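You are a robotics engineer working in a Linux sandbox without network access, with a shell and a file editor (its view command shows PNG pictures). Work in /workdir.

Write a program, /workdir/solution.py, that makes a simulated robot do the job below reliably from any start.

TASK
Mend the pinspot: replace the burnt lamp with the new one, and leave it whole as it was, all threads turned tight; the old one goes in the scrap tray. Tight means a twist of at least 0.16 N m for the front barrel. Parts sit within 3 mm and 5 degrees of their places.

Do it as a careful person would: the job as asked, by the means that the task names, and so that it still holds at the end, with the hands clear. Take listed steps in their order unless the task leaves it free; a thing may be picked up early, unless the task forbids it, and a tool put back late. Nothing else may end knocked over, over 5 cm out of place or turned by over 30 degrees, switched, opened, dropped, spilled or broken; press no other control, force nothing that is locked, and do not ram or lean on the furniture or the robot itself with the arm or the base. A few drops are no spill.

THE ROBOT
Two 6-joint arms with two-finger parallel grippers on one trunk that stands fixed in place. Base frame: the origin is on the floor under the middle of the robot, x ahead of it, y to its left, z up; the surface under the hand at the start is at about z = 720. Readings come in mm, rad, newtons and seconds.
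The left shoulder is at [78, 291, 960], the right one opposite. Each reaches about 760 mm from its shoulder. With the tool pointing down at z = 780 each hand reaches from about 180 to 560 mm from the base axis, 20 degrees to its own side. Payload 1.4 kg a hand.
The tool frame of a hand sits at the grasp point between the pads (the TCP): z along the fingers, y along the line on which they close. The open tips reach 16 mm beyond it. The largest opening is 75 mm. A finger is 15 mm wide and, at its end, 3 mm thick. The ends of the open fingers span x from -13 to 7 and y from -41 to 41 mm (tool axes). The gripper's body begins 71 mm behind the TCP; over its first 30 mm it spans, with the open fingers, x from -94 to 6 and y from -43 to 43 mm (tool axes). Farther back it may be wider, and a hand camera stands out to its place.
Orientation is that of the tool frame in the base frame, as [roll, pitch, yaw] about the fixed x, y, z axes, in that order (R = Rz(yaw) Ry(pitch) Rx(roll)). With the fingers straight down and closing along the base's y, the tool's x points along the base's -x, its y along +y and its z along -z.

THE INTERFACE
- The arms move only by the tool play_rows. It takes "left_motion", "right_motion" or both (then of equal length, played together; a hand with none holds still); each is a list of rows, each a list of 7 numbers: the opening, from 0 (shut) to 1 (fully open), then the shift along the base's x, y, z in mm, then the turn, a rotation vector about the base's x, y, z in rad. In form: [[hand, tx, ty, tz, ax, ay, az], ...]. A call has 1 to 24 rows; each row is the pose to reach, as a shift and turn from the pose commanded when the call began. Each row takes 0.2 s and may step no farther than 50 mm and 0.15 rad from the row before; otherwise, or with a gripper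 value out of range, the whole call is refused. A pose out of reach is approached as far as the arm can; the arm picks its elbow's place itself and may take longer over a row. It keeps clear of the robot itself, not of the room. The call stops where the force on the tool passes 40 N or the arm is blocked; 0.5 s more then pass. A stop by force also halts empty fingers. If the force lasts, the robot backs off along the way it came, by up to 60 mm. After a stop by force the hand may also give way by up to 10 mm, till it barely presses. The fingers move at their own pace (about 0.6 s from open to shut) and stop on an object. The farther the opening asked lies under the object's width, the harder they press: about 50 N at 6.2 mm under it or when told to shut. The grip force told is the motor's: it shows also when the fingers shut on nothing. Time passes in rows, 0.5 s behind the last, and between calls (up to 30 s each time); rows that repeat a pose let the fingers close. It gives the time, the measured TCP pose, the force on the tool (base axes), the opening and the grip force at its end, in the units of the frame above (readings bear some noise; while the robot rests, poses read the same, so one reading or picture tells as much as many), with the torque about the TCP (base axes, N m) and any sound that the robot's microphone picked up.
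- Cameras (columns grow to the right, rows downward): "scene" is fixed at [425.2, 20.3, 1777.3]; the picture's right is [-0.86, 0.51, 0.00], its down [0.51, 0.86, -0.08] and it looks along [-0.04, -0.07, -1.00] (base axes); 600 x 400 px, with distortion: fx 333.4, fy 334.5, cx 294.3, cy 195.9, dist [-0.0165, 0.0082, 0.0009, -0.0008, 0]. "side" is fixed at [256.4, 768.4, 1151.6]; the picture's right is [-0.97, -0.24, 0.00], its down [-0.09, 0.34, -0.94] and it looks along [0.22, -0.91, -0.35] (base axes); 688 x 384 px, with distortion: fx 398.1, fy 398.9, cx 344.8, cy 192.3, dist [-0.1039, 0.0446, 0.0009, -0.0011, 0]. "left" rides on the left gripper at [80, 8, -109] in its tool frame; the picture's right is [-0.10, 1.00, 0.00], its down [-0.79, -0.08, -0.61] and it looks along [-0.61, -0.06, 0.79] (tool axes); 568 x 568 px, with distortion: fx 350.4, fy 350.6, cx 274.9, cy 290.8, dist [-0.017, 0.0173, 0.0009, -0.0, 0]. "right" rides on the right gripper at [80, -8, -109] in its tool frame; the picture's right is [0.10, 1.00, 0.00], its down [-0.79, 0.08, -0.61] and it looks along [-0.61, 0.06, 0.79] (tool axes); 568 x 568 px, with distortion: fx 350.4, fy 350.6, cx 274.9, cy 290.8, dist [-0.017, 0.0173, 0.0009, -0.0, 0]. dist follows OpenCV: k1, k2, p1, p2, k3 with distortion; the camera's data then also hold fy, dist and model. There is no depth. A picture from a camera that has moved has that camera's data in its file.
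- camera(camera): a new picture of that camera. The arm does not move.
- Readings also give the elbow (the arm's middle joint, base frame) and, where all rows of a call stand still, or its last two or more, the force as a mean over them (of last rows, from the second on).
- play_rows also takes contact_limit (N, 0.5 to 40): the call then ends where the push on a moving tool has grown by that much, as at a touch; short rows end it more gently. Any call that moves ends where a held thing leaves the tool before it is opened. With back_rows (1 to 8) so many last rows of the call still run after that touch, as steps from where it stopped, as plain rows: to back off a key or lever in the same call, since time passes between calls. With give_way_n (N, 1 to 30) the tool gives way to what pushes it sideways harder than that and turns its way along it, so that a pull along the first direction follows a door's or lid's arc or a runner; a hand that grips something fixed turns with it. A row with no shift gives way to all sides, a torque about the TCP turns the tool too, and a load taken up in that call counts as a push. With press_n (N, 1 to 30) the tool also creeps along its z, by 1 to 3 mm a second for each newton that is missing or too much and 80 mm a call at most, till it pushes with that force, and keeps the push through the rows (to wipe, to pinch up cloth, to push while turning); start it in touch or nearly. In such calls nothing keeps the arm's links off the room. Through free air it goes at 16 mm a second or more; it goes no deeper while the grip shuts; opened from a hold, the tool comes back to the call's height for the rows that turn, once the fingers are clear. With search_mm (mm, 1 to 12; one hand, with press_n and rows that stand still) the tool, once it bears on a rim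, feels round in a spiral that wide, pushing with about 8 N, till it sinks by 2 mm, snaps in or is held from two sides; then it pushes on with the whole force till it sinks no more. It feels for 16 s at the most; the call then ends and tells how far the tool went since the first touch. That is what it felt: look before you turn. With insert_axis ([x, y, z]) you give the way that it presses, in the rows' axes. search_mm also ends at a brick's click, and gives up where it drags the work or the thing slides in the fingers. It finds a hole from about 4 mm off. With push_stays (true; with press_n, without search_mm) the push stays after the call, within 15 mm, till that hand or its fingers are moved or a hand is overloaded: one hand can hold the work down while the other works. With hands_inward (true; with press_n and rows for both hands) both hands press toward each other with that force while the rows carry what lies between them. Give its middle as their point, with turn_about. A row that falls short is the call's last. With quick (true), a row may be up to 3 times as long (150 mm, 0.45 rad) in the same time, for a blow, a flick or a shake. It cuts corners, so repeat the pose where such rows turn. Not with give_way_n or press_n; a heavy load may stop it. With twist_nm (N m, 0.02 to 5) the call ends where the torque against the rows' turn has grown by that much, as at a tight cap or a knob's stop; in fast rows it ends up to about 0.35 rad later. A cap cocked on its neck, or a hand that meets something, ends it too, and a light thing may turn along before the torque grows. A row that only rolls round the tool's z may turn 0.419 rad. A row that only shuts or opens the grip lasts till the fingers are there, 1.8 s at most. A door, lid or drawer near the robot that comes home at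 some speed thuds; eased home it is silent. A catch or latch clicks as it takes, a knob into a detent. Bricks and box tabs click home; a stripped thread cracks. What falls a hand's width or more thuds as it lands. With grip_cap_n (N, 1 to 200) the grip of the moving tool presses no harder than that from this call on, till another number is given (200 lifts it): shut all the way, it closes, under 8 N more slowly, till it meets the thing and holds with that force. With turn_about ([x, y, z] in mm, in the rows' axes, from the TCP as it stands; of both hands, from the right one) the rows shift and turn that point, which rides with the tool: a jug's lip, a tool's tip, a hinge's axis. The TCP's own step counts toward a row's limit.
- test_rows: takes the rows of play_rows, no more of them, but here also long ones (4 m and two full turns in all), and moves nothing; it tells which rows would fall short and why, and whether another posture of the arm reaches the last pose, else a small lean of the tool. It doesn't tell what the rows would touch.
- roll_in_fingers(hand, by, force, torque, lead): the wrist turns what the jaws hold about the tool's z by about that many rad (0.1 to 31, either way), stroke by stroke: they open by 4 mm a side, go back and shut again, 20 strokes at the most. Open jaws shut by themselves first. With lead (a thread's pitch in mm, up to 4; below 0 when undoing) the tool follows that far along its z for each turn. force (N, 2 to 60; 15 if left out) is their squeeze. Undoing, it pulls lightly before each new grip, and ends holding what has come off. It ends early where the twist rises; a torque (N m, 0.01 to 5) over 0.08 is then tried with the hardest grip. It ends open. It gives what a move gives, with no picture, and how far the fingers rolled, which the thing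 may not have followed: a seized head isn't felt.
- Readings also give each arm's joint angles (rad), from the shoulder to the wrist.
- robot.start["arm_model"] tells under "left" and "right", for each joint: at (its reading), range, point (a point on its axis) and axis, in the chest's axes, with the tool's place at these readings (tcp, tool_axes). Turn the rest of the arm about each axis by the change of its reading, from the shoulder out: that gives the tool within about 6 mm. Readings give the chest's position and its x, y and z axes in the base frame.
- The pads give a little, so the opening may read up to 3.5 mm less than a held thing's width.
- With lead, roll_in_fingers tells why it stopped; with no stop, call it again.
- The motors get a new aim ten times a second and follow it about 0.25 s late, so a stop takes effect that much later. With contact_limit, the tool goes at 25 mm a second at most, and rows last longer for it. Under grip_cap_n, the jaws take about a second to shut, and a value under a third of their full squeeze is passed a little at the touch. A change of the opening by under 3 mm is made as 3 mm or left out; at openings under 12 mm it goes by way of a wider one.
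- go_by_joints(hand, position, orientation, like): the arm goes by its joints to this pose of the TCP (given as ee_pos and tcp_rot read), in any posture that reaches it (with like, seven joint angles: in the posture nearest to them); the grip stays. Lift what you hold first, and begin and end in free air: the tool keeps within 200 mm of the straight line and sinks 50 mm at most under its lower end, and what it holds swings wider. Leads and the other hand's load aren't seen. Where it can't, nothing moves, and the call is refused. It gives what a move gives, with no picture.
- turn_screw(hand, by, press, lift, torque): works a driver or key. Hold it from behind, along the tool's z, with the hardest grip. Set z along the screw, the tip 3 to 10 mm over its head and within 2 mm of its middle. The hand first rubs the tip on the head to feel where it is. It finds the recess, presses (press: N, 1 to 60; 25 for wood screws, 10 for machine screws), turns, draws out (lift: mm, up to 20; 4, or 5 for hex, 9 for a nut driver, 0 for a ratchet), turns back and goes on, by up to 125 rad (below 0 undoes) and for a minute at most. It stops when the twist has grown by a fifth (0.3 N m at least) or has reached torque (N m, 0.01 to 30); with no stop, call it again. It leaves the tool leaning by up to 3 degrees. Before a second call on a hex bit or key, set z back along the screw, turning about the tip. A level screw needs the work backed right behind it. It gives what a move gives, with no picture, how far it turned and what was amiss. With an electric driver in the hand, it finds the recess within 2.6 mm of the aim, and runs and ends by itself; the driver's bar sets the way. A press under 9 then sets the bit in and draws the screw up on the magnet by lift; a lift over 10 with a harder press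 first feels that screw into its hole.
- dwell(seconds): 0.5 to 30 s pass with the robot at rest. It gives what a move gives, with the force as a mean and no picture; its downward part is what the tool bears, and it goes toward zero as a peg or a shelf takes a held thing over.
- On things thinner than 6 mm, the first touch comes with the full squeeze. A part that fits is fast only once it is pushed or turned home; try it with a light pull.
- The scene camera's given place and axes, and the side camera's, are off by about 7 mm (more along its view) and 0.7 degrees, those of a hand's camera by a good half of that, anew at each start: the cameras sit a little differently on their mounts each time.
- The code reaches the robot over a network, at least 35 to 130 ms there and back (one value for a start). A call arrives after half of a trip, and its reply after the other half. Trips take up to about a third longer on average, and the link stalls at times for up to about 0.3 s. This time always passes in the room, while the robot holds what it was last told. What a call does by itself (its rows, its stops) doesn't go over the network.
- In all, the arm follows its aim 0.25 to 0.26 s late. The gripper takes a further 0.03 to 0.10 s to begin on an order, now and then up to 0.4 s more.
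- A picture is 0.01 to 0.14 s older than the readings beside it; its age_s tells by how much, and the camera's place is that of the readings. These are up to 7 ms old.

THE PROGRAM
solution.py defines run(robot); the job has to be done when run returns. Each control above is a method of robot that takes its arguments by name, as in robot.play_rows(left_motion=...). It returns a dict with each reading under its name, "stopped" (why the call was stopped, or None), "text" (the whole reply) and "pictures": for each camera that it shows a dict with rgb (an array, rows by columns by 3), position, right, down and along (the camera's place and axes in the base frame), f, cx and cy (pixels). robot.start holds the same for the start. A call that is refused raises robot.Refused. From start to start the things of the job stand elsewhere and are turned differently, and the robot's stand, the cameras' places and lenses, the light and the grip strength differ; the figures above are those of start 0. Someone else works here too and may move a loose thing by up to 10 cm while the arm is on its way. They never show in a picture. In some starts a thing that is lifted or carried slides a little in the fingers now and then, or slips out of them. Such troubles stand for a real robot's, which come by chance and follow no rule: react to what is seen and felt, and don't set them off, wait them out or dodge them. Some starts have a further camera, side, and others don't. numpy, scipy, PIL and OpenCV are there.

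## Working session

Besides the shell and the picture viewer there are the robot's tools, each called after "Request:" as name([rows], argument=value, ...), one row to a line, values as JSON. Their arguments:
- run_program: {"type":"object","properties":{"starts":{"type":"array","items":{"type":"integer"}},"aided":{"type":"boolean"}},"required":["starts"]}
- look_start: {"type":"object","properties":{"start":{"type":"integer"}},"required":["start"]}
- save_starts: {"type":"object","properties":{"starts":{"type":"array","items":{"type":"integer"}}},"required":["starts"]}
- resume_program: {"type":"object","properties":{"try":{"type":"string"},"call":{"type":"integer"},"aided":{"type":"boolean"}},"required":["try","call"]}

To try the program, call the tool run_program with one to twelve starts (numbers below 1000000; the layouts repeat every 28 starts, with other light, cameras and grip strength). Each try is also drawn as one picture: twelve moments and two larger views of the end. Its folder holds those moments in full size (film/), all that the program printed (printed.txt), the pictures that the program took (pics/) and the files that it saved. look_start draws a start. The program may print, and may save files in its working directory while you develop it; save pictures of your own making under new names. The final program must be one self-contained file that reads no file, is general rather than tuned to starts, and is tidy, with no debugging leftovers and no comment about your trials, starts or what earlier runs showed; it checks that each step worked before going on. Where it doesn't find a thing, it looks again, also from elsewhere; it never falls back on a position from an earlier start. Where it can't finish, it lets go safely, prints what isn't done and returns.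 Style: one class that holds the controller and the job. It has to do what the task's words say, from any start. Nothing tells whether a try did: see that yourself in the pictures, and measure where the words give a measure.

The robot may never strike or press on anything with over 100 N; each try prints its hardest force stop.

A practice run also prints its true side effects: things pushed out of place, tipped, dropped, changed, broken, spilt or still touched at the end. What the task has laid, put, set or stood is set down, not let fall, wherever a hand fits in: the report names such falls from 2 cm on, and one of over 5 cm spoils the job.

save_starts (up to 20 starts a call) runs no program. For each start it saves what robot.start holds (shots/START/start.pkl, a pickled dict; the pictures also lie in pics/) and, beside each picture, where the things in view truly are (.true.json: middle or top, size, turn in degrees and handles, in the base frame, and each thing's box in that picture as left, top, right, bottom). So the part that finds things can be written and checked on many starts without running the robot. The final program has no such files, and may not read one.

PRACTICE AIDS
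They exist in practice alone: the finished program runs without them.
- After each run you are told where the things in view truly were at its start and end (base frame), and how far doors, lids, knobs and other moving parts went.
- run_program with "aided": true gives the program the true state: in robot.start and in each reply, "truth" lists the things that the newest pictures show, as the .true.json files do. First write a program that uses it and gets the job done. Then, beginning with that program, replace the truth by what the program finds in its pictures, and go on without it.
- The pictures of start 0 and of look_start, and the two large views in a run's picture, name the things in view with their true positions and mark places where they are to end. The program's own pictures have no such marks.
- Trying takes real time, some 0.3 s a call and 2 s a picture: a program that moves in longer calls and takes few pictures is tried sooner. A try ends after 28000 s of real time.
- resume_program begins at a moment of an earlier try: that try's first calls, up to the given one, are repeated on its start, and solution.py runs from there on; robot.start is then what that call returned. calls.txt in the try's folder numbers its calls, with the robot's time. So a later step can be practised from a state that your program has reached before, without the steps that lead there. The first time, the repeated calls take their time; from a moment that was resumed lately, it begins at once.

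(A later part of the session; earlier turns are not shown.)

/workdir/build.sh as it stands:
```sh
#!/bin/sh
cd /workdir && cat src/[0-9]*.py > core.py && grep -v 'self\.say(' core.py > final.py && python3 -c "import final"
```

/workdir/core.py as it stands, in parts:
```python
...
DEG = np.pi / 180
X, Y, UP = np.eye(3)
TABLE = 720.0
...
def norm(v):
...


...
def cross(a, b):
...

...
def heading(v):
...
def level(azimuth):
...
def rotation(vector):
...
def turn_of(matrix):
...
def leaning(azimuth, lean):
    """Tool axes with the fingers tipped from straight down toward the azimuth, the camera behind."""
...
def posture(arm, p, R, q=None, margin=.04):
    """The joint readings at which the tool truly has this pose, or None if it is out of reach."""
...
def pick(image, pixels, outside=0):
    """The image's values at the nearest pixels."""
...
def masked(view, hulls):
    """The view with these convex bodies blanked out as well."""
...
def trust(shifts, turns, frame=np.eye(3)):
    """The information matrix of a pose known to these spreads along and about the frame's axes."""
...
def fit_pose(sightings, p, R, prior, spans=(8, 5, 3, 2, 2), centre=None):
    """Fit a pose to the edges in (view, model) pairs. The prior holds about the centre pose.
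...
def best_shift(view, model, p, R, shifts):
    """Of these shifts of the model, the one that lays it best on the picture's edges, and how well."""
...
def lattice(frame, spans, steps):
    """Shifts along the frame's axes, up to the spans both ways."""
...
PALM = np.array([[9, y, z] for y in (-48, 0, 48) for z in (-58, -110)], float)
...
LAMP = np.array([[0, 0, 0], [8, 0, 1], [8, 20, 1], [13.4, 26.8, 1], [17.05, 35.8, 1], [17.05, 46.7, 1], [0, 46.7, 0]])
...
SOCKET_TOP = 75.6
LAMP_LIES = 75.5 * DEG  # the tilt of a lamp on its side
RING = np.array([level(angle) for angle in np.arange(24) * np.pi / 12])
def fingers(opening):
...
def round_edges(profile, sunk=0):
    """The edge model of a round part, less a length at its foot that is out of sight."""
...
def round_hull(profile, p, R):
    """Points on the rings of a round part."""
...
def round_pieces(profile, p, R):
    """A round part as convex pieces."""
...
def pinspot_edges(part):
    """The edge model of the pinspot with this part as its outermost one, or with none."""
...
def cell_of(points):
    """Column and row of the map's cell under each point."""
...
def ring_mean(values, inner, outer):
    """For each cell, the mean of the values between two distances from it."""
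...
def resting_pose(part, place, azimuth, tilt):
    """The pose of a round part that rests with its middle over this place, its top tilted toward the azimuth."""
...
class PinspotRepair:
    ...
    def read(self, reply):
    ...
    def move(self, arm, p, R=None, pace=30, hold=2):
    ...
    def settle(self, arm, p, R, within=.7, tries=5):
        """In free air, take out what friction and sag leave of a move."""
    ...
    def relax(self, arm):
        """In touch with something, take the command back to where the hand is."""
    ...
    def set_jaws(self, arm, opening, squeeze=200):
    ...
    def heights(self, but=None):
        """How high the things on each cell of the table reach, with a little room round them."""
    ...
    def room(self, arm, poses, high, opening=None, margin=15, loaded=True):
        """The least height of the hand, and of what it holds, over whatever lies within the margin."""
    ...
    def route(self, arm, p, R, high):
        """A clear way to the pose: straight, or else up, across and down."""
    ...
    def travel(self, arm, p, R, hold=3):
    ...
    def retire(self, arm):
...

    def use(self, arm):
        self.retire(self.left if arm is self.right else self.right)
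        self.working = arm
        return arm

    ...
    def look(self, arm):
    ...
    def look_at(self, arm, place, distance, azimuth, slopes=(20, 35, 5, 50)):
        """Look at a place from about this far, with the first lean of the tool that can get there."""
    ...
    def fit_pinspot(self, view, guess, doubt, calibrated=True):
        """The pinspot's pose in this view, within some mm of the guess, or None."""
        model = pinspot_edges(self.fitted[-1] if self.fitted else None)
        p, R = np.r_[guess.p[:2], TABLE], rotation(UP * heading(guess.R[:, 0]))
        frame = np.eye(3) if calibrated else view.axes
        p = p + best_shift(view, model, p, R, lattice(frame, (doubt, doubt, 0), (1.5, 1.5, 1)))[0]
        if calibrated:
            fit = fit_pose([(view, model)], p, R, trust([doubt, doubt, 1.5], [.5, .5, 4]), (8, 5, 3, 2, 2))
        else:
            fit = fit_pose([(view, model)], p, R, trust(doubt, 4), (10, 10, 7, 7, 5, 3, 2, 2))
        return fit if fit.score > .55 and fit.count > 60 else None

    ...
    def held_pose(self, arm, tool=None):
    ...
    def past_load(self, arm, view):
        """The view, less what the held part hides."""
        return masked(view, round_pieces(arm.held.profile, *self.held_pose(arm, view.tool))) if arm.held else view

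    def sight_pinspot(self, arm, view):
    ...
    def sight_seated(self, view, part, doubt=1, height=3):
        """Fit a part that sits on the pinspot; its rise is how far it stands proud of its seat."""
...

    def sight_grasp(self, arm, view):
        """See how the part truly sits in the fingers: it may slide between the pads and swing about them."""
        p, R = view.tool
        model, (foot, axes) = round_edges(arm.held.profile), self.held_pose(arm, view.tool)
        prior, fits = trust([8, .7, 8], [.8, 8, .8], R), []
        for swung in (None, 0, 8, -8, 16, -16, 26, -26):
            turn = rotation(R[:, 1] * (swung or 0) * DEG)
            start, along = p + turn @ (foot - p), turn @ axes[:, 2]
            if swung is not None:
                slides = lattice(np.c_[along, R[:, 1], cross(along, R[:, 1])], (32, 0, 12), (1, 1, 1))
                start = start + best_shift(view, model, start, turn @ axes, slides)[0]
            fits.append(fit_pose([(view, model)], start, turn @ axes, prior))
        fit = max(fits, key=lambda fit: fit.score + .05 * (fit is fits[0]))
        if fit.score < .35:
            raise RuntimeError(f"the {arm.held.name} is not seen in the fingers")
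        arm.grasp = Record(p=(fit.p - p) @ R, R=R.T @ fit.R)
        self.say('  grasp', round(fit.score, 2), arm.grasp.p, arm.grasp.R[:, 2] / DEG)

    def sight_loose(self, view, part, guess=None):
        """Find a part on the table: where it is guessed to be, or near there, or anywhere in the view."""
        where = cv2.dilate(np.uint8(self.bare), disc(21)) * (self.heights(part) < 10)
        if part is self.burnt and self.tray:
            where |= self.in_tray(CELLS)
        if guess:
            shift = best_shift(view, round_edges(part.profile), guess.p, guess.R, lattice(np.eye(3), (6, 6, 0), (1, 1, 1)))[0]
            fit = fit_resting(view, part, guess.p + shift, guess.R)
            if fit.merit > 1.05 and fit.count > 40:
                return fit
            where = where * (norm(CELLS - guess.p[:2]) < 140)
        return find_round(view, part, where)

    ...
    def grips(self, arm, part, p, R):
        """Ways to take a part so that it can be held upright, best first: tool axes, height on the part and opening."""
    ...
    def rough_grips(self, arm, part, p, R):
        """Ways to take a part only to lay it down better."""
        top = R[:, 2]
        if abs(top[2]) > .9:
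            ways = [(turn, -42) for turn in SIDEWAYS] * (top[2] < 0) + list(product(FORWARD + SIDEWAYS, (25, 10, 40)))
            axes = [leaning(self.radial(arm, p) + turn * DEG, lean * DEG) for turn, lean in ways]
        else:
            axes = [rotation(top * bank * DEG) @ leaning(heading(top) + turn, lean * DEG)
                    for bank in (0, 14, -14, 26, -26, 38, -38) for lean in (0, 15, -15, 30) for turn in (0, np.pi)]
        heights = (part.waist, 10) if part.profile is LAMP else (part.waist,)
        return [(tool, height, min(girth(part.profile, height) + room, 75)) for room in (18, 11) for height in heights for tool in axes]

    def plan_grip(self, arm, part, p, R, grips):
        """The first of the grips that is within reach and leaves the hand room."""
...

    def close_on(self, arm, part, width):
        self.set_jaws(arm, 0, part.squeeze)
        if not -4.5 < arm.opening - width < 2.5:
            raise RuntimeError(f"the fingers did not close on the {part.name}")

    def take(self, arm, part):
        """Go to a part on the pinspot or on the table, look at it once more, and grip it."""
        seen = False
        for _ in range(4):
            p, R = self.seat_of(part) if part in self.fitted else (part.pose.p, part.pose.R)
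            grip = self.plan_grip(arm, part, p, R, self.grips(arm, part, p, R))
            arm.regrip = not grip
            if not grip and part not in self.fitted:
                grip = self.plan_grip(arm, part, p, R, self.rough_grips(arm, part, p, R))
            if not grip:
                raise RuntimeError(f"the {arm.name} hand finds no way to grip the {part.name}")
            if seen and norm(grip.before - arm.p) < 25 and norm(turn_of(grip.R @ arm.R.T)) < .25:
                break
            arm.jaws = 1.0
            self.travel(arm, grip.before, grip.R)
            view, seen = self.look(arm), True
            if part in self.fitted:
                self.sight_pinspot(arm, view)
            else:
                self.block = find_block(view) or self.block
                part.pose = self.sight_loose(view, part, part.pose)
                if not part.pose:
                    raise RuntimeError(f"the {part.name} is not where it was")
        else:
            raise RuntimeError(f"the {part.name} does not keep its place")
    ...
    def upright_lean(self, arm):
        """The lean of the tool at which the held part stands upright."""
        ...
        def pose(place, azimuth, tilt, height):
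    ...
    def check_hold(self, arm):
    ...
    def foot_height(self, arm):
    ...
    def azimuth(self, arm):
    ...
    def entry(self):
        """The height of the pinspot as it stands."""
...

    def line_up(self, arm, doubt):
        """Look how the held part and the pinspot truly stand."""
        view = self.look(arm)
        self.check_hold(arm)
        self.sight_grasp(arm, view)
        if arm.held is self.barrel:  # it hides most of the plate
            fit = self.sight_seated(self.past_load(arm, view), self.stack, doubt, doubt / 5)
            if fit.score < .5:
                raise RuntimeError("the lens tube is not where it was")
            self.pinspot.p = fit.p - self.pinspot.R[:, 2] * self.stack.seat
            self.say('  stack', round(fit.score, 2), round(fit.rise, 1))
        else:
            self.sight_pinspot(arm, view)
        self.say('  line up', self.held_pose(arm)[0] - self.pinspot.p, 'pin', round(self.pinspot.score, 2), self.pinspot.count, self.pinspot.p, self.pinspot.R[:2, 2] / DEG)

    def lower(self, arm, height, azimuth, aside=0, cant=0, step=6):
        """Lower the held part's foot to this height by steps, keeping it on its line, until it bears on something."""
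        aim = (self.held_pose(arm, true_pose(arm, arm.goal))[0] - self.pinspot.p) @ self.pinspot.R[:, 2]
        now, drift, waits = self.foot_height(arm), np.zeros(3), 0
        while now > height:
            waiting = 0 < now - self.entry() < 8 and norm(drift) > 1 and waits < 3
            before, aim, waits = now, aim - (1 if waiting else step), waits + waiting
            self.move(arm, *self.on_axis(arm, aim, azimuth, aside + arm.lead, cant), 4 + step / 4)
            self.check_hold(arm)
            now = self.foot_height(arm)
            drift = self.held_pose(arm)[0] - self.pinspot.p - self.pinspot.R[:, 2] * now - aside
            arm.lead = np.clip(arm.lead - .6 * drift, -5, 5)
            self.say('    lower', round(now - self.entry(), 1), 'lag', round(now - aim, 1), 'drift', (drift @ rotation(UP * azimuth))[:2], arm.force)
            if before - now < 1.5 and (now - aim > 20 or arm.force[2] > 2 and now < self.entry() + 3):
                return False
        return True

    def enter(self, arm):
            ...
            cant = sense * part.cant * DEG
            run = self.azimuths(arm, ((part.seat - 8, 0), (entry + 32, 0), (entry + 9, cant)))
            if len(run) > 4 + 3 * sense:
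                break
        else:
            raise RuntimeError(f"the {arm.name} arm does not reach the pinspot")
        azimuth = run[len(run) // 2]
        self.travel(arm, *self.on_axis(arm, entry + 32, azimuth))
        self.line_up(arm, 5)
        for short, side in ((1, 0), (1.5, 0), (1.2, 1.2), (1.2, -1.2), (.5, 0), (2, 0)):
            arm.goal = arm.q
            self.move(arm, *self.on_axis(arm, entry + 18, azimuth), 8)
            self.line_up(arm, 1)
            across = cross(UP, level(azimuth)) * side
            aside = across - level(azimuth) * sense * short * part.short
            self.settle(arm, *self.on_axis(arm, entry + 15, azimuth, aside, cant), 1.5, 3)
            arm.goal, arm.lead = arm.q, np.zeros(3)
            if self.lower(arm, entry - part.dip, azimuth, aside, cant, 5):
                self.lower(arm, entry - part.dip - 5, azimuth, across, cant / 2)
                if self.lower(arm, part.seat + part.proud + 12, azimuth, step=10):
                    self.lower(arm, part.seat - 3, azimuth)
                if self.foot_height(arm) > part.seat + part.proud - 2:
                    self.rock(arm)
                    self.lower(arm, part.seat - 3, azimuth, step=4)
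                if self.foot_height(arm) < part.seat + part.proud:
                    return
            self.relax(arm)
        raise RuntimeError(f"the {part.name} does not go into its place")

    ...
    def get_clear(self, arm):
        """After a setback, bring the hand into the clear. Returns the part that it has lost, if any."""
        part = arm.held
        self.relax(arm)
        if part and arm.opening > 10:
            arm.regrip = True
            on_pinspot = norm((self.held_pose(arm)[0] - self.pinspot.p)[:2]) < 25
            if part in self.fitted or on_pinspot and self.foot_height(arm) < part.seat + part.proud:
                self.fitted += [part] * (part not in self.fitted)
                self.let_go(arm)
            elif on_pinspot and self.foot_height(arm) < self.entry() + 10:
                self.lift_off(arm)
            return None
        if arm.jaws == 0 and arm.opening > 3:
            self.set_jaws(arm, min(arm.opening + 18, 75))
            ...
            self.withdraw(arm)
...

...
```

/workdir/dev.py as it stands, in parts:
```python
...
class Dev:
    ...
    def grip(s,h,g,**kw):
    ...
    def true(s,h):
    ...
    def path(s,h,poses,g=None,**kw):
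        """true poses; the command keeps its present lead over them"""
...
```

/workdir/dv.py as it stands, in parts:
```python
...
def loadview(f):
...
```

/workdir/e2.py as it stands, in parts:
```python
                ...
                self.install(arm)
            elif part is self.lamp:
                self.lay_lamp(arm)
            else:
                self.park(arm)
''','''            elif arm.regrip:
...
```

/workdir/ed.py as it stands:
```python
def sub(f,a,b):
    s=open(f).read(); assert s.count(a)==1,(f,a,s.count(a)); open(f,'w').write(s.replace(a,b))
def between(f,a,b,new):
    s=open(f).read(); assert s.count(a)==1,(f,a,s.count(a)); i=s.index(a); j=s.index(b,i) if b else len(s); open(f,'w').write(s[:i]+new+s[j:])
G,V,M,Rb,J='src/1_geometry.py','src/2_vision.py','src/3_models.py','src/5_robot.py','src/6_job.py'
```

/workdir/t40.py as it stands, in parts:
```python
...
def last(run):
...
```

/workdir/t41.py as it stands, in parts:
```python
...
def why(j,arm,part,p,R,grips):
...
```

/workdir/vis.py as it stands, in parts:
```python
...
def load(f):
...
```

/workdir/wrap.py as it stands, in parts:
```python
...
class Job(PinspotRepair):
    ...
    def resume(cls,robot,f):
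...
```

View /workdir/v/a.png

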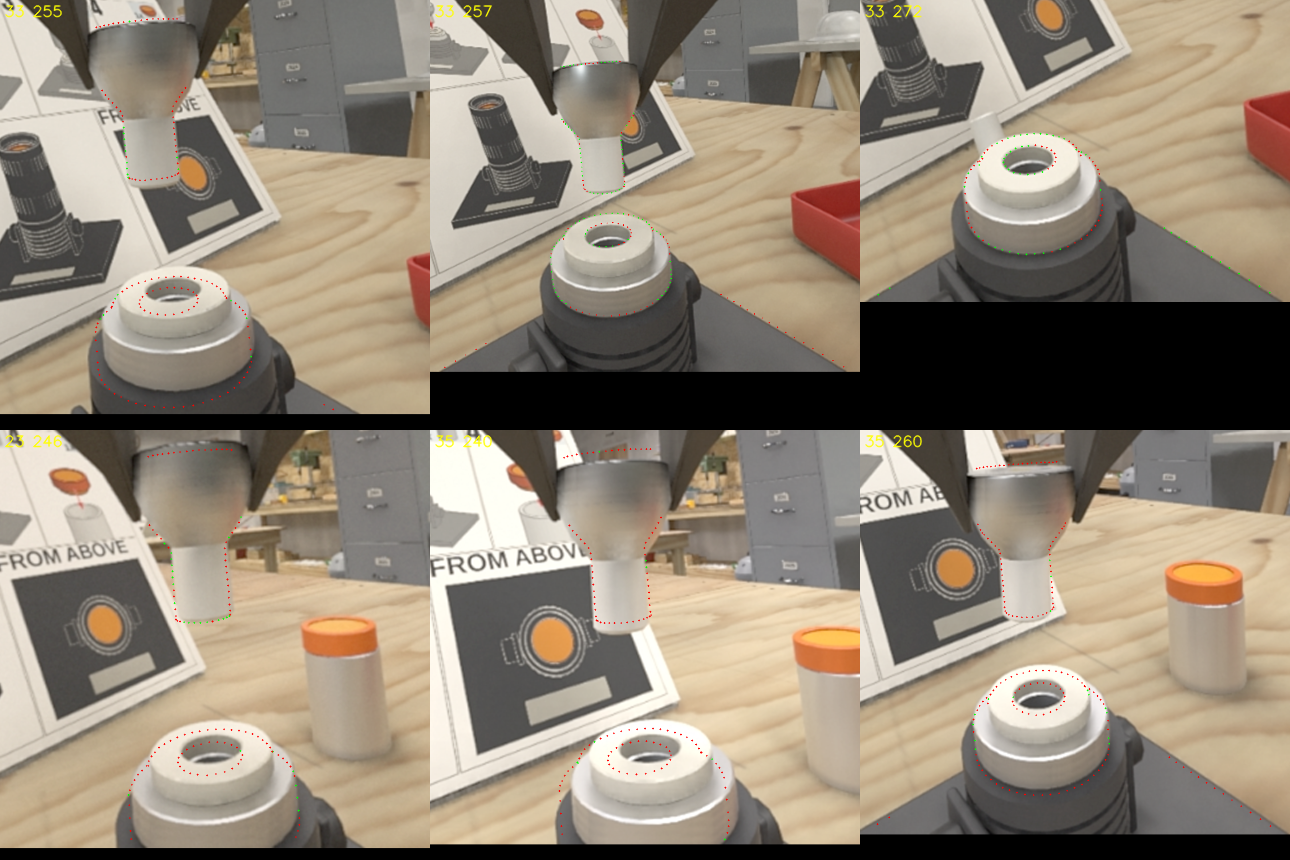

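```bash
cd /workdir; cat > t44.py <<'EOF'
from t41 import *
import glob,os,re
def setup(run,v,n=None):
    fs=[f for f in last(run) if int(f.split('_')[-1][:-4])<=int(v.name)]
    j=fix(job(fs[-1])); a=getattr(j,v.d['arm']); j.say=lambda *a:None
    j.pinspot=v.d['pinspot']; a.grasp=v.d['grasp']; a.held={p.name:p for p in j.parts}.get(v.d['held']); a.p,a.R=v.tool
    return j,a
def cases(runs,name):
    for run in runs:
        log=open(f'runs/{run}/log.txt').read()
        for n in re.findall(r'\[(\d+) t\d+ c\d+\]   line up',log):
            f=f'runs/{run}/views/{int(n):03d}.pkl'
            if os.path.exists(f) and pickle.load(open(f,'rb'))['held']==name: yield run,loadview(f)
RUNS=[os.path.basename(r) for r in sorted(glob.glob('runs/04[24]_start*'))]
if __name__=='__main__':
  for run,v in cases(RUNS,'new lamp'):
    j,a=setup(run,v); j.sight_grasp(a,v); j.sight_pinspot(a,v)
    p,R=j.held_pose(a); T=v.d['truth']; e=(p+R[:,2]*23.35-j.pinspot.p-j.pinspot.R[:,2]*38)-(np.array(T['new lamp']['centre'])-T['pinspot body']['centre'])
    print(run,v.name,'lean',round(j.upright_lean(a)/DEG),'h',round(j.foot_height(a)-75.6),'err',e@rotation(UP*j.azimuth(a)),'tilt',round(np.arccos(R[2,2])/DEG,1),T['new lamp']['tilt'],'pin',j.pinspot.count,round(j.pinspot.score,2))
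EOF
python3 t44.py
```

```text
042_start11 266 lean 45 h 28 err [ 0.4  0.4 -0.4] tilt 1.6 1 pin 83 0.72
042_start11 268 lean 46 h 25 err [-1.  -0.2  0.6] tilt 0.8 2 pin 95 0.82
042_start11 280 lean 51 h 10 err [ 2.4  0.1 -1.5] tilt 6.7 4 pin 89 0.8
042_start12 250 lean 61 h 34 err [-1.2  0.3  0.2] tilt 2.1 0 pin 70 0.75
042_start12 252 lean 60 h 19 err [-1.4  0.5  0.2] tilt 1.9 2 pin 69 0.7
042_start16 247 lean 62 h 27 err [-0.9 -0.4  0.4] tilt 3.2 3 pin 73 0.78
042_start16 249 lean 45 h 25 err [-5.1 -0.3  0. ] tilt 17.3 2 pin 73 0.78
042_start16 258 lean 47 h 10 err [-2.3 -0.5  1.1] tilt 3.6 16 pin 100 0.9
042_start18 230 lean 52 h 31 err [ 4.7 -0.2 -1.9] tilt 5.5 2 pin 87 0.77
042_start18 232 lean 46 h 22 err [-1.  -0.5  0.4] tilt 5.9 4 pin 88 0.79
042_start19 243 lean 44 h 39 err [-0.7 -0.   0.6] tilt 3.5 2 pin 94 0.81
042_start19 245 lean 40 h 19 err [-1.1 -0.2  0.6] tilt 4.7 3 pin 102 0.8
042_start19 259 lean 45 h 28 err [0.4 0.6 0.4] tilt 4.8 7 pin 117 0.87
042_start19 274 lean 42 h 27 err [-2.8  0.1  1.4] tilt 3.9 2 pin 104 0.85
042_start19 289 lean 40 h 25 err [-2.5  0.1  1.2] tilt 2.5 5 pin 105 0.8
042_start19 303 lean 44 h 27 err [1.  0.2 0.1] tilt 3.2 7 pin 102 0.78
042_start2 260 lean 43 h 28 err [ 1.4  0.6 -0.6] tilt 2.8 2 pin 90 0.75
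042_start2 262 lean 44 h 25 err [ 2.2 -0.2 -0.1] tilt 0.3 4 pin 94 0.75
042_start20 256 lean 45 h 34 err [-0.5  0.2  0.1] tilt 2.2 1 pin 87 0.81
042_start20 258 lean 44 h 21 err [-0.5 -0.1  0.1] tilt 0.7 2 pin 95 0.86
042_start25 245 lean 48 h 31 err [-1.8 -0.   0.8] tilt 4.0 2 pin 82 0.82
042_start25 247 lean 47 h 21 err [ 0.6 -0.5 -0. ] tilt 2.0 5 pin 85 0.8
042_start3 256 lean 43 h 27 err [ 1.5  0.2 -0.3] tilt 3.2 2 pin 89 0.77
042_start3 258 lean 43 h 22 err [ 1.   0.2 -0.4] tilt 0.8 4 pin 106 0.83
042_start5 229 lean 60 h 36 err [-1.7  0.6  0.3] tilt 0.7 1 pin 73 0.78
042_start5 231 lean 61 h 18 err [-1.   0.1 -0.4] tilt 0.5 0 pin 68 0.69
042_start6 254 lean 44 h 29 err [ 0.6 -0.  -0.4] tilt 2.3 1 pin 92 0.78
042_start6 256 lean 43 h 25 err [ 1.4 -0.5 -0.4] tilt 2.0 3 pin 94 0.78
044_start13 243 lean 37 h 30 err [ 0.4  0.2 -0.1] tilt 10.8 8 pin 100 0.86
044_start13 245 lean 36 h 21 err [-0.4  0.1  0. ] tilt 1.5 2 pin 119 0.85
044_start28 243 lean 42 h 36 err [-1.8  0.4  1. ] tilt 5.2 1 pin 98 0.86
044_start28 245 lean 44 h 15 err [0.1 0.1 0.3] tilt 1.7 6 pin 114 0.87
044_start30 262 lean 44 h 27 err [ 1.3 -0.1  0.2] tilt 2.7 2 pin 103 0.9
044_start30 264 lean 44 h 26 err [ 0.7  0.1 -0.5] tilt 0.5 4 pin 102 0.84
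044_start31 273 lean 39 h 32 err [-2.7  0.2  1.1] tilt 8.6 1 pin 96 0.84
044_start31 275 lean 43 h 20 err [ 1.7  0.  -0.7] tilt 3.8 9 pin 120 0.86
044_start33 255 lean 48 h 36 err [-5.9  0.6  1.5] tilt 11.4 1 pin 78 0.82
044_start33 257 lean 47 h 19 err [-4.6  0.5  1.2] tilt 1.8 12 pin 91 0.82
044_start35 260 lean 45 h 30 err [-0.8 -0.1  0.3] tilt 1.9 2 pin 86 0.77
044_start35 262 lean 45 h 23 err [ 0.6  0.2 -0.3] tilt 1.1 3 pin 92 0.81
```

```bash
cd /workdir; cat > t45.py <<'EOF'
from t44 import *
for name,mid in (('lens tube',27.65),('front barrel',46)):
  E=[]
  for run,v in cases(RUNS,name):
    j,a=setup(run,v); j.look=lambda arm:v; j.line_up(a,3)
    p,R=j.held_pose(a); T=v.d['truth']; e=(p+R[:,2]*mid-j.pinspot.p-j.pinspot.R[:,2]*38)-(np.array(T[name]['centre'])-T['pinspot body']['centre'])
    E.append([*(e@rotation(UP*j.azimuth(a))),np.arccos(R[2,2])/DEG-T[name]['tilt']])
  E=np.array(E); print(name,len(E),'mean',E.mean(0),'sd',E.std(0),'max',abs(E).max(0))
for run,n in (('044_start23','246'),('044_start35','240')):
    v=loadview(f'runs/{run}/views/{n}.pkl'); j,a=setup(run,v); v=j.past_load(a,v)
    model=pinspot_edges(None); p,R=j.pinspot.p,j.pinspot.R
    p=p+best_shift(v,model,p,R,lattice(np.eye(3),(6,6,0),(1.5,1.5,1)))[0]
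    f=fit_pose([(v,model)],p,R,trust([6,6,1.5],[.5,.5,4])); print(run,f.score,f.count,f.p-j.pinspot.p)
EOF
python3 t45.py; for r in runs/04[24]_start*; do echo -n "$r "; grep -E "line up|state" $r/log.txt | awk '/line up/{n++} /state/{if(n)printf "%d ",n; n=0} END{print ""}'; done
```

```text
lens tube 32 mean [ 0.4 -0.1  0.5  0. ] sd [0.4 0.3 0.3 0.5] max [1.1 0.6 1.3 1.6]
front barrel 34 mean [-1.1 -0.3  0.6 -0.1] sd [1.  0.6 0.5 0.7] max [2.7 1.5 1.9 1.8]
044_start23 0.7532467532467533 58 [ 3.1 -2.1  1. ]
044_start35 0.7631578947368421 58 [ 0.2 -4.   1.4]
runs/042_start11 3 2 2 
runs/042_start12 2 2 3 
runs/042_start16 3 2 2 
runs/042_start18 2 2 2 
runs/042_start19 6 2 2 
runs/042_start2 2 2 2 
runs/042_start20 2 2 2 
runs/042_start25 2 2 3 
runs/042_start3 2 2 2 
runs/042_start5 2 2 2 
runs/042_start6 2 2 2 
runs/042_start8 
runs/044_start13 2 2 2 
runs/044_start23 
runs/044_start27 
runs/044_start28 2 2 2 
runs/044_start29 
runs/044_start30 2 2 2 
runs/044_start31 2 2 2 
runs/044_start32 
runs/044_start33 
runs/044_start34 
runs/044_start35 2 2 2 
runs/044_start8 
```

```bash
cd /workdir; python3 - <<'EOF'
import json,glob,numpy as np
for s in range(28):
    T={}
    for f in glob.glob(f'shots/{s}/**/*.true.json',recursive=True):
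        d=json.load(open(f)); d=d if isinstance(d,list) else d.get('things',d)
        for t in d:
            if 'centre' in t: T[t['name']]=t
    if T: print(s,[(k[:6],T[k]['centre'],T[k]['yaw'],T[k]['tilt']) for k in('new lamp','lamp block') if k in T], round(np.linalg.norm(np.array(T['new lamp']['centre'])[:2]-T['lamp block']['centre'][:2])) if 'new lamp' in T and 'lamp block' in T else '')
EOF
```

```text
0 [('new la', [422.0, 278.0, 734.0], -62.0, 75), ('lamp b', [326.0, 314.0, 729.0], -77.0, 0)] 103
1 [('new la', [438.0, 264.0, 733.0], 97.0, 75), ('lamp b', [398.0, 225.0, 729.0], -118.0, 0)] 56
2 [('new la', [523.0, 154.0, 734.0], 116.0, 75), ('lamp b', [383.0, 156.0, 729.0], -62.0, 0)] 140
3 [('new la', [574.0, 183.0, 733.0], -162.0, 75), ('lamp b', [490.0, 154.0, 729.0], -90.0, 0)] 89
4 [('new la', [411.0, 350.0, 734.0], 86.0, 75), ('lamp b', [280.0, 180.0, 729.0], -79.0, 0)] 215
5 [('new la', [447.0, 225.0, 733.0], 120.0, 75), ('lamp b', [516.0, 350.0, 729.0], -121.0, 0)] 143
6 [('new la', [396.0, 46.0, 734.0], -113.0, 75), ('lamp b', [477.0, 256.0, 729.0], -90.0, 0)] 225
7 [('new la', [495.0, 205.0, 734.0], -145.0, 75), ('lamp b', [517.0, 294.0, 729.0], -99.0, 0)] 92
8 [('new la', [618.0, 90.0, 734.0], -52.0, 75), ('lamp b', [595.0, 304.0, 729.0], -106.0, 0)] 215
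9 [('new la', [497.0, 179.0, 734.0], -151.0, 75), ('lamp b', [378.0, 349.0, 729.0], -110.0, 0)] 208
10 [('new la', [535.0, 275.0, 734.0], -20.0, 75), ('lamp b', [436.0, 294.0, 729.0], -117.0, 0)] 101
11 [('new la', [455.0, 43.0, 733.0], -106.0, 75), ('lamp b', [504.0, 214.0, 729.0], -99.0, 0)] 178
12 [('new la', [619.0, 159.0, 733.0], -23.0, 75), ('lamp b', [513.0, 312.0, 729.0], -102.0, 0)] 186
13 [('new la', [377.0, 82.0, 734.0], -5.0, 75)] 
14 [('new la', [407.0, 350.0, 733.0], 129.0, 75), ('lamp b', [330.0, 243.0, 729.0], -114.0, 0)] 132
15 [('new la', [525.0, 167.0, 734.0], 132.0, 75)] 
16 [('new la', [509.0, 201.0, 734.0], 162.0, 75), ('lamp b', [422.0, 317.0, 729.0], -90.0, 0)] 145
17 [('new la', [584.0, 153.0, 734.0], -142.0, 75), ('lamp b', [513.0, 337.0, 729.0], -72.0, 0)] 197
18 [('new la', [458.0, 191.0, 734.0], -177.0, 75), ('lamp b', [582.0, 352.0, 729.0], -119.0, 0)] 203
19 [('new la', [439.0, 115.0, 734.0], -162.0, 75)] 
20 [('new la', [492.0, 310.0, 733.0], 117.0, 75), ('lamp b', [490.0, 412.0, 729.0], -87.0, 0)] 102
21 [('new la', [406.0, 195.0, 734.0], -162.0, 75)] 
22 [('new la', [303.0, 311.0, 734.0], -118.0, 75), ('lamp b', [404.0, 207.0, 729.0], -101.0, 0)] 145
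23 [('new la', [363.0, 112.0, 734.0], 174.0, 75), ('lamp b', [478.0, 349.0, 729.0], -78.0, 0)] 263
24 [('new la', [411.0, 362.0, 733.0], -139.0, 75), ('lamp b', [387.0, 281.0, 729.0], -83.0, 0)] 84
25 [('new la', [508.0, 222.0, 733.0], 129.0, 75), ('lamp b', [412.0, 415.0, 729.0], -87.0, 0)] 216
26 [('new la', [409.0, 187.0, 734.0], -151.0, 75), ('lamp b', [626.0, 285.0, 729.0], -118.0, 0)] 238
27 [('new la', [397.0, 363.0, 733.0], -167.0, 75), ('lamp b', [439.0, 334.0, 729.0], -76.0, 0)] 51
```

```bash
cd /workdir; python3 - <<'EOF'
from ed import *
sub(J,"heights = (part.waist, 10) if","heights = (part.waist, 10, 4) if")
EOF
./build.sh; cat > t46.py <<'EOF'
from t41 import *
j=fix(job(last('044_start27')[-1])); a=j.left; part=j.lamp
def anyg(p,R):
    g=j.plan_grip(a,part,p,R,j.grips(a,part,p,R))
    if g: return 'good'
    g=j.plan_grip(a,part,p,R,j.rough_grips(a,part,p,R))
    return g and f'rough w{g.width:.0f} bank{np.arcsin(g.R[2,1])/DEG:.0f}'
t=time.time(); print(anyg(part.pose.p,part.pose.R),time.time()-t)
rng=np.random.default_rng(0); res=[]
B=j.block
for k in range(40):
    d=level(rng.uniform(0,7)); az=rng.uniform(0,7)
    for r in np.arange(30,90,1.):
        p,R=resting_pose(part,np.r_[(B.p+d*r)[:2],720],az,LAMP_LIES)
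        h=(round_hull(LAMP,p,R)-B.p)@B.R
        if not ((abs(h[:,:2])<31).all(1)&(h[:,2]<20)).any(): break
    res.append(anyg(p,R))
print(res)
EOF
python3 t46.py
```

```text
None 0.18064212799072266
['rough w34 bank-14', 'rough w34 bank0', 'rough w34 bank0', 'good', 'rough w34 bank14', 'rough w34 bank0', 'rough w34 bank0', 'rough w34 bank14', 'rough w16 bank0', 'rough w34 bank-14', 'rough w34 bank0', 'good', 'rough w34 bank25', 'rough w34 bank0', 'good', 'rough w34 bank25', 'rough w16 bank0', 'rough w34 bank-25', 'rough w34 bank14', 'rough w16 bank0', 'rough w34 bank25', 'rough w34 bank25', 'good', 'rough w34 bank-25', 'rough w34 bank0', 'rough w34 bank14', 'rough w34 bank0', 'rough w34 bank-25', 'rough w34 bank25', 'rough w34 bank-25', 'rough w34 bank-25', 'rough w16 bank0', 'rough w34 bank14', 'rough w34 bank-25', 'rough w34 bank-25', 'rough w34 bank25', 'rough w34 bank-14', 'rough w34 bank0', 'rough w34 bank14', 'rough w34 bank-14']
```

```bash
cd /workdir; cat > t47.py <<'EOF'
from t41 import *
j=fix(job(last('044_start27')[-1])); a=j.left; part=j.lamp
G=j.rough_grips(a,part,part.pose.p,part.pose.R)
why(j,a,part,part.pose.p,part.pose.R,[g for g in G if g[1]<20 and g[2]<30 and g[0][0,1]<0 and abs(g[0][2,1])<.3 and abs(g[0][2,0])<.1])
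h=j.heights(part); c=cell_of(part.pose.p).astype(int); print(part.pose.p,c); print(h[c[1]-8:c[1]+14,c[0]-12:c[0]+12].astype(int))
EOF
python3 t47.py
```

```text
  z [ 0.  0. -1.] y [-0.7  0.7  0. ] 10 27.0 shallow 6.2 room -12.8 [True, True, True]
  z [-0.2  0.2 -1. ] y [-0.7  0.6  0.2] 10 27.0 shallow 9.3 room -12.7 [True, True, True]
  z [ 0.2 -0.2 -1. ] y [-0.6  0.7 -0.2] 10 27.0 shallow 9.3 room -6.3 [True, True, True]
  z [ 0.  0. -1.] y [-0.7  0.7  0. ] 4 27.0 shallow 7.6 room -5.3 [True, True, True]
  z [-0.2  0.2 -1. ] y [-0.7  0.6  0.2] 4 27.0 shallow 10.9 room -5.4 [True, True, True]
  z [ 0.2 -0.2 -1. ] y [-0.6  0.7 -0.2] 4 27.0 shallow 10.9 room 0.9 [True, True, True]
[365.5 340.  725.3] [343  81]
[[ 0  0  0  0  0  0  0  0  0  0  0  0  0  0  0  0  0  0  0  0  0  0  0  0]
 [ 0  0  0  0  0  0  0  0  0  0  0  0  0  0  0  0  0  0  0  0  0  0  0  0]
 [ 0  0  0  0  0  0  0  0  0  0  0  0  0  0  0  0  0  0  0  0  0  0  0  0]
 [ 0  0  0  0  0  0  0  0  0  0  0  0  0  0  0  0  0  0  0  0  0  0  0  0]
 [ 0  0  0  0  0  0  0  0  0  0  0  0  0  0  0  0  0  0  0  0  0  0  0  0]
 [ 0  0  0  0  0  0  0  0  0  0  0  0  0  0  0  0  0  0  0  0  0  0  0  0]
 [ 0  0  0  0  0  0  0  0  0  0  0  0  0  0  0  0  0  0  0  0  0  0  0  0]
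 [ 0  0  0  0  0  0  0  0  0  0  0  0  0  0  0  0  0  0  0  0  0  0  0  0]
 [ 0  0  0  0  0  0  0  0  0  0  0  0  0  0  0  0  0  0  0  0  0  0  0  0]
 [ 0  0  0  0  0  0  0  0  0  0  0  0  0  0  0  0  0  0  0  0  0  0  0  0]
 [ 0  0  0  0  0  0  0  0  0  0  0  0  0  0  0  0  0  0  0  0  0  0  0  0]
 [ 0  0  0  0  0  0  0  0  0  0  0  0  0  0  0  0  0  0  0  0  0  0  0  0]
 [ 0  0  0  0  0  0  0  0  0  0  0  0  0  0  0  0  0  0  0  0  0  0  0  0]
 [ 0  0  0  0  0  0  0  0  0  0  0  0  0  0  0  0  0  0  0  0  0  0  0  0]
 [ 0  0  0  0  0  0  0  0  0  0  0  0  0  0  0  0  0  0  0  0  0  0  0  0]
 [ 0  0  0  0  0  0  0  0  0  0  0  0  0  0 16 16  0  0  0  0  0  0  0  0]
 [ 0  0  0  0  0  0  0  0  0  0 16 16 16 16 16 16  0  0  0  0  0  0  0  0]
 [ 0  0  0  0  0  0 16 16 16 16 16 16 16 16 16 16 16  0  0  0  0  0  0  0]
 [ 0  0 16 16 16 16 16 16 16 16 16 16 16 16 16 16 16  0  0  0  0  0  0  0]
 [16 16 16 16 16 16 16 16 16 16 16 16 16 16 16 16 16  0  0  0  0  0  0  0]
 [16 16 16 16 16 16 16 16 16 16 16 16 16 16 16 16 16  0  0  0  0  0  0  0]
 [16 16 16 16 16 16 16 16 16 16 16 16 16 16 16 16 16 16  0  0  0  0  0  0]]
```

```bash
cd /workdir; cat > e4.py <<'EOF'
from ed import *
sub(Rb,"fit.score > .55 and fit.count > 60 else","fit.score > .55 and fit.count > 45 else")
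sub(Rb,"""    def use(self, arm):
        self.retire(self.left if arm is self.right else self.right)
""","""    def other(self, arm):
        return self.left if arm is self.right else self.right

    def use(self, arm):
        self.retire(self.other(arm))
""")
between(J,"    def sight_grasp(","    def sight_loose(",'''    def side_view(self, arm):
        """The other camera's view past this hand, shifted so that both cameras agree on where the socket is."""
        view = masked(self.look(self.other(arm)), [arm.p + hull @ arm.R.T for hull in fingers(arm.opening) + [PALM]])
        fit = self.fit_pinspot(self.past_load(arm, view), self.pinspot, 6)
        if not fit:
            return None
        self.say('  side', round(fit.score, 2), fit.count, fit.p - self.pinspot.p)
        view.place = view.place + self.pinspot.p - fit.p + (self.pinspot.R - fit.R)[:, 2] * SOCKET_TOP
        return view

    def sight_grasp(self, arm, view, side=None, sunk=0):
        """See how the part truly sits in the fingers: it may slide between the pads and swing about them."""
        p, R = view.tool
        model, (foot, axes) = round_edges(arm.held.profile, sunk), self.held_pose(arm, view.tool)
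        sightings, prior, fits = [(each, model) for each in (view, side) if each], trust([8, .7, 8], [.8, 8, .8], R), []
        for swung in (None, 0, 8, -8, 16, -16, 26, -26):
            turn = rotation(R[:, 1] * (swung or 0) * DEG)
            start, along = p + turn @ (foot - p), turn @ axes[:, 2]
            if swung is not None:
                slides = lattice(np.c_[along, R[:, 1], cross(along, R[:, 1])], (32, 0, 12), (1, 1, 1))
                start = start + best_shift(view, model, start, turn @ axes, slides)[0]
            fits.append(fit_pose(sightings, start, turn @ axes, prior))
        fit = max(fits, key=lambda fit: fit.score + .05 * (fit is fits[0]))
        if fit.score < .35:
            raise RuntimeError(f"the {arm.held.name} is not seen in the fingers")
        arm.grasp = Record(p=(fit.p - p) @ R, R=R.T @ fit.R)
        self.say('  grasp', round(fit.score, 2), arm.grasp.p, arm.grasp.R[:, 2] / DEG)

''')
sub(J,"""        return masked(view, round_pieces(arm.held.profile, *self.held_pose(arm, view.tool))) if arm.held else view""",
"""        return masked(view, round_pieces(arm.held.profile, *self.held_pose(arm))) if arm.held else view""")
between(J,"    def line_up(","    def lower(",'''    def line_up(self, arm, doubt):
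        """Look how the held part and the pinspot truly stand."""
        view = self.look(arm)
        self.check_hold(arm)
        if arm.held is self.lamp:  # its swing between the pads shows only from the side
            self.sight_pinspot(arm, view)
            self.sight_grasp(arm, view, self.side_view(arm), self.entry() + 2 - self.foot_height(arm))
        elif arm.held is self.barrel:  # it hides most of the plate
            self.sight_grasp(arm, view)
            fit = self.sight_seated(self.past_load(arm, view), self.stack, doubt, doubt / 5)
            if fit.score < .5:
                raise RuntimeError("the lens tube is not where it was")
            self.pinspot.p = fit.p - self.pinspot.R[:, 2] * self.stack.seat
            self.say('  stack', round(fit.score, 2), round(fit.rise, 1))
        else:
            self.sight_grasp(arm, view)
            self.sight_pinspot(arm, view)
        self.say('  line up', self.held_pose(arm)[0] - self.pinspot.p, 'pin', round(self.pinspot.score, 2), self.pinspot.count, self.pinspot.p, self.pinspot.R[:2, 2] / DEG)

    def off_axis(self, arm):
        """The way from the pinspot's axis to the held part's foot."""
        return self.held_pose(arm)[0] - self.pinspot.p - self.pinspot.R[:, 2] * self.foot_height(arm)

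    def is_home(self, arm):
        """Is the held part down in its place?"""
        part = arm.held
        if part is self.lamp and self.foot_height(arm) < self.entry() - 4:
            self.relax(arm)
            self.line_up(arm, 1)
        return self.foot_height(arm) < part.seat + part.proud and norm(self.off_axis(arm)) < 5

''')
sub(J,"drift = self.held_pose(arm)[0] - self.pinspot.p - self.pinspot.R[:, 2] * now - aside","drift = self.off_axis(arm) - aside")
sub(J,"""            if before - now < 1.5 and (""","""            if norm(drift) > 6 and now < self.entry() or before - now < 1.5 and (""")
sub(J,"""        self.line_up(arm, 5)
        for short""","""        if part is self.lamp:
            self.look_at(self.other(arm), self.pinspot.p + UP * 85, 290, azimuth + arm.side * 80 * DEG, (35, 45, 25))
        self.line_up(arm, 5)
        for short""")
sub(J,"""                if self.foot_height(arm) < part.seat + part.proud:
                    return
            self.relax""","""                if self.is_home(arm):
                    return
            self.relax""")
sub(J,"""            on_pinspot = norm((self.held_pose(arm)[0] - self.pinspot.p)[:2]) < 25
            if part in self.fitted or on_pinspot and self.foot_height(arm) < part.seat + part.proud:""","""            off = norm(self.off_axis(arm))
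            if part in self.fitted or off < 5 and self.foot_height(arm) < part.seat + part.proud:""")
sub(J,"            elif on_pinspot and self.foot_height","            elif off < 25 and self.foot_height")
sub(J,"""            if not grip:
                raise RuntimeError(f"the {arm.name} hand finds no way to grip the {part.name}")
            if seen and norm(grip.before - arm.p) < 25 and norm(turn_of(grip.R @ arm.R.T)) < .25:
                break
            arm.jaws = 1.0
            self.travel(arm, grip.before, grip.R)
            view, seen""","""            if not grip:
                self.nudge(arm, part)
            elif seen and norm(grip.before - arm.p) < 25 and norm(turn_of(grip.R @ arm.R.T)) < .25:
                break
            else:
                arm.jaws = 1.0
                self.travel(arm, grip.before, grip.R)
            view, seen""")
sub(J,"        for _ in range(4):\n            p, R = self.seat_of","        for _ in range(6):\n            p, R = self.seat_of")
sub(J,"""    def close_on(self""",'''    def nudge(self, arm, part):
        """With shut fingers, push a part that lies too near to something out into the open."""
        if part in self.fitted:
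            raise RuntimeError(f"the {arm.name} hand finds no way to grip the {part.name}")
        high, hull = self.heights(part), round_hull(part.profile, part.pose.p, part.pose.R)
        clear = cv2.distanceTransform(np.uint8(self.bare & (high == 0) | ring_mean(high, 0, 9) == 0), cv2.DIST_L2, 5)
        middle = part.pose.p + part.pose.R[:, 2] * part.profile[-1, 1] / 2
        ways = sorted(RING, key=lambda way: -sum(pick(clear, cell_of(hull + way * gone)).min() for gone in (8, 16, 24, 32)))
        for way, height, turn in product(ways[:9], (6, 16), (-90, 90)):
            R, behind = leaning(heading(way) + turn * DEG, 0), ((middle - hull) @ way).max()
            path = [np.r_[middle[:2], TABLE + 16 + height] + way * (gone - behind) for gone in (-14, 0, 14, 28)]
            if self.room(arm, [(p, R) for p in path], high, 0, 3) > 2 and self.route(arm, path[0] + UP * 70, R, self.heights()) \\
                    and all(posture(arm, p, R) is not None for p in path):
                break
        else:
            raise RuntimeError(f"the {arm.name} hand finds no way to get at the {part.name}")
        arm.jaws = 0
        self.travel(arm, path[0] + UP * 70, R)
        self.move(arm, path[0] + UP * 10, R, 10)
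        self.settle(arm, path[0] + UP * 10, R, 1.5, 2)
        self.move(arm, path[0], R, 6)
        self.move(arm, path[-1], R, 4)
        arm.jaws, part.pose.p = 0, part.pose.p + way * 28
        self.move(arm, path[-1] - way * 8 + UP * 70, R, 10)
        self.set_jaws(arm, 75)

    def close_on(self''')
EOF
python3 e4.py; ./build.sh; python3 - <<'EOF'
from ed import *
sub(J,"np.uint8(self.bare & (high == 0) | ring_mean(high, 0, 9) == 0)","np.uint8(high == 0)")
sub(J,"        arm.jaws, part.pose.p = 0, part.pose.p + way * 28\n","        part.pose.p = part.pose.p + way * 28\n")
EOF
./build.sh; ls runs/044_start27/*.pkl runs/044_start33/*.pkl runs/044_start23/*.pkl runs/044_start8/*.pkl runs/044_start29/*.pkl | tr '\n' ' '
```

```text
runs/044_start23/state_172.pkl runs/044_start23/state_180.pkl runs/044_start23/state_189.pkl runs/044_start23/state_197.pkl runs/044_start23/state_221.pkl runs/044_start23/state_233.pkl runs/044_start23/state_244.pkl runs/044_start23/state_33.pkl runs/044_start23/state_37.pkl runs/044_start23/state_68.pkl runs/044_start27/state_160.pkl runs/044_start27/state_168.pkl runs/044_start27/state_180.pkl runs/044_start27/state_188.pkl runs/044_start27/state_192.pkl runs/044_start27/state_215.pkl runs/044_start27/state_231.pkl runs/044_start27/state_35.pkl runs/044_start27/state_45.pkl runs/044_start27/state_76.pkl runs/044_start29/state_160.pkl runs/044_start29/state_168.pkl runs/044_start29/state_177.pkl runs/044_start29/state_185.pkl runs/044_start29/state_211.pkl runs/044_start29/state_227.pkl runs/044_start29/state_236.pkl runs/044_start29/state_33.pkl runs/044_start29/state_37.pkl runs/044_start29/state_68.pkl runs/044_start33/state_166.pkl runs/044_start33/state_174.pkl runs/044_start33/state_188.pkl runs/044_start33/state_197.pkl runs/044_start33/state_225.pkl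 runs/044_start33/state_245.pkl runs/044_start33/state_253.pkl runs/044_start33/state_33.pkl runs/044_start33/state_37.pkl runs/044_start33/state_68.pkl runs/044_start8/state_167.pkl runs/044_start8/state_175.pkl runs/044_start8/state_184.pkl runs/044_start8/state_192.pkl runs/044_start8/state_196.pkl runs/044_start8/state_221.pkl runs/044_start8/state_233.pkl runs/044_start8/state_241.pkl runs/044_start8/state_39.pkl runs/044_start8/state_43.pkl runs/044_start8/state_74.pkl 
```

```bash
cd /workdir; cat > res.sh <<'EOF'
#!/bin/sh
# res.sh RUN CALL 'stop condition' ['prelude']
cat > /workdir/solution.py <<EOT
import sys; sys.path.insert(0,'/workdir')
from wrap import *
class J(Job):
    def advance(s):
        return super().advance() and not ($3)
def run(robot):
    out=sys.stdout; sys.stdout=open('log.txt','w',buffering=1)
    try:
        s=J.resume(robot,'$1/state_$2.pkl')
        $4
        s.run()
    except Exception as e: traceback.print_exc(file=sys.stdout); print('FAILED',repr(e),file=out)
EOT
EOF
chmod +x res.sh; ./res.sh 044_start27 231 's.plugged'; cat solution.py | tail -8
```

```text
        return super().advance() and not (s.plugged)
def run(robot):
    out=sys.stdout; sys.stdout=open('log.txt','w',buffering=1)
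    try:
        s=J.resume(robot,'044_start27/state_231.pkl')
        
        s.run()
    except Exception as e: traceback.print_exc(file=sys.stdout); print('FAILED',repr(e),file=out)
```

Request:
resume_program(try="runs/044_start27", call=231, aided=true)

```text
start 27: the program ran to its end; ended at 516 s after 39 calls; force stops 0; side effects: none; picture: runs/045_start27/film.png
truly, at the start (base frame, mm): amber filter lens middle [505.0, 30.0, 848.0], turned -90.0 degrees; new lamp middle [397.0, 363.0, 733.0], turned -167.0 degrees; front barrel middle [505.0, 30.0, 826.0], turned -90.0 degrees; scrap tray top [644.0, -264.0, 724.0], turned -94.0 degrees; lamp block middle [439.0, 334.0, 729.0], turned -76.0 degrees; pinspot body middle [505.0, 30.0, 758.0], turned -90.0 degrees
truly, at the end (base frame, mm): lens tube middle [371.0, -33.0, 747.0], turned -86.0 degrees; amber filter lens middle [372.0, -32.0, 778.0], turned -85.0 degrees; new lamp middle [397.0, 363.0, 733.0], turned -167.0 degrees; front barrel middle [450.0, -125.0, 766.0], turned -153.0 degrees; burnt lamp middle [633.0, -288.0, 747.0], turned -150.0 degrees; scrap tray top [644.0, -264.0, 724.0], turned -94.0 degrees; lamp block middle [439.0, 334.0, 729.0], turned -76.0 degrees
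```

```bash
cd /workdir; d=$(ls -d runs/0*_start27 | tail -1); echo $d; cut -c1-170 $d/log.txt
```

```text
runs/045_start27
Setback: the left hand finds no way to get at the new lamp.
Setback: the left hand finds no way to get at the new lamp.
Setback: the left hand finds no way to get at the new lamp.
Setback: the left hand finds no way to get at the new lamp.
Setback: the left hand finds no way to get at the new lamp.
Setback: the left hand finds no way to get at the new lamp.
Setback: the left hand finds no way to get at the new lamp.
Setback: the left hand finds no way to get at the new lamp.
Setback: the left hand finds no way to get at the new lamp.
Setback: the left hand finds no way to get at the new lamp.
Setback: the left hand finds no way to get at the new lamp.
Not done: plugging the new lamp in, putting the lens tube back, screwing the front barrel on tight.
```

```bash
cd /workdir; cat > t48.py <<'EOF'
from t41 import *
j=fix(job(last('044_start27')[-1])); arm=j.left; part=j.lamp; self=j; arm.goal=arm.q
high, hull = self.heights(part), round_hull(part.profile, part.pose.p, part.pose.R)
clear = cv2.distanceTransform(np.uint8(high == 0), cv2.DIST_L2, 5)
middle = part.pose.p + part.pose.R[:, 2] * part.profile[-1, 1] / 2
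sc=lambda way: -sum(pick(clear, cell_of(hull + way * gone)).min() for gone in (8, 16, 24, 32))
ways = sorted(RING, key=sc)
for way, height, turn in product(ways[:14], (6, 16), (-90, 90)):
    R, behind = leaning(heading(way) + turn * DEG, 0), ((middle - hull) @ way).max()
    path = [np.r_[middle[:2], TABLE + 16 + height] + way * (gone - behind) for gone in (-14, 0, 14, 28)]
    print(round(heading(way)/DEG),round(sc(way),1),height,turn,round(self.room(arm, [(p, R) for p in path], high, 0, 3),1),bool(self.route(arm, path[0] + UP * 70, R, self.heights())),[posture(arm, p, R) is not None for p in path])
EOF
python3 t48.py | head -30
```

```text
120 -22.2 6 -90 -10.2 True [True, True, True, True]
120 -22.2 6 90 -10.2 False [False, False, False, False]
120 -22.2 16 -90 -0.2 True [True, True, True, True]
120 -22.2 16 90 -0.2 False [False, False, False, False]
105 -22.0 6 -90 -10.1 True [True, True, True, True]
105 -22.0 6 90 -10.2 False [False, False, False, False]
105 -22.0 16 -90 -0.1 True [True, True, True, True]
105 -22.0 16 90 -0.2 False [False, False, False, False]
135 -20.6 6 -90 -10.2 True [True, True, True, True]
135 -20.6 6 90 -10.2 False [False, False, False, False]
135 -20.6 16 -90 -0.2 True [True, True, True, True]
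135 -20.6 16 90 -0.2 False [False, False, False, False]
90 -18.4 6 -90 -9.9 True [True, True, True, True]
90 -18.4 6 90 -10.2 False [False, False, False, False]
90 -18.4 16 -90 0.1 True [True, True, True, True]
90 -18.4 16 90 -0.2 False [False, False, False, False]
150 -17.2 6 -90 -10.2 True [True, True, True, True]
150 -17.2 6 90 -10.2 False [False, False, False, False]
150 -17.2 16 -90 -0.2 True [True, True, True, True]
150 -17.2 16 90 -0.2 False [False, False, False, False]
75 -14.6 6 -90 -9.8 True [True, True, True, True]
75 -14.6 6 90 -10.2 False [False, False, False, False]
75 -14.6 16 -90 0.2 True [True, True, True, True]
75 -14.6 16 90 -0.2 False [False, False, False, False]
165 -13.2 6 -90 -10.2 True [True, True, True, True]
165 -13.2 6 90 -10.2 True [True, True, True, True]
165 -13.2 16 -90 -0.2 True [True, True, True, True]
165 -13.2 16 90 -0.2 True [True, True, True, True]
60 -9.2 6 -90 -9.5 True [True, True, True, True]
60 -9.2 6 90 -10.2 False [False, False, False, False]
```

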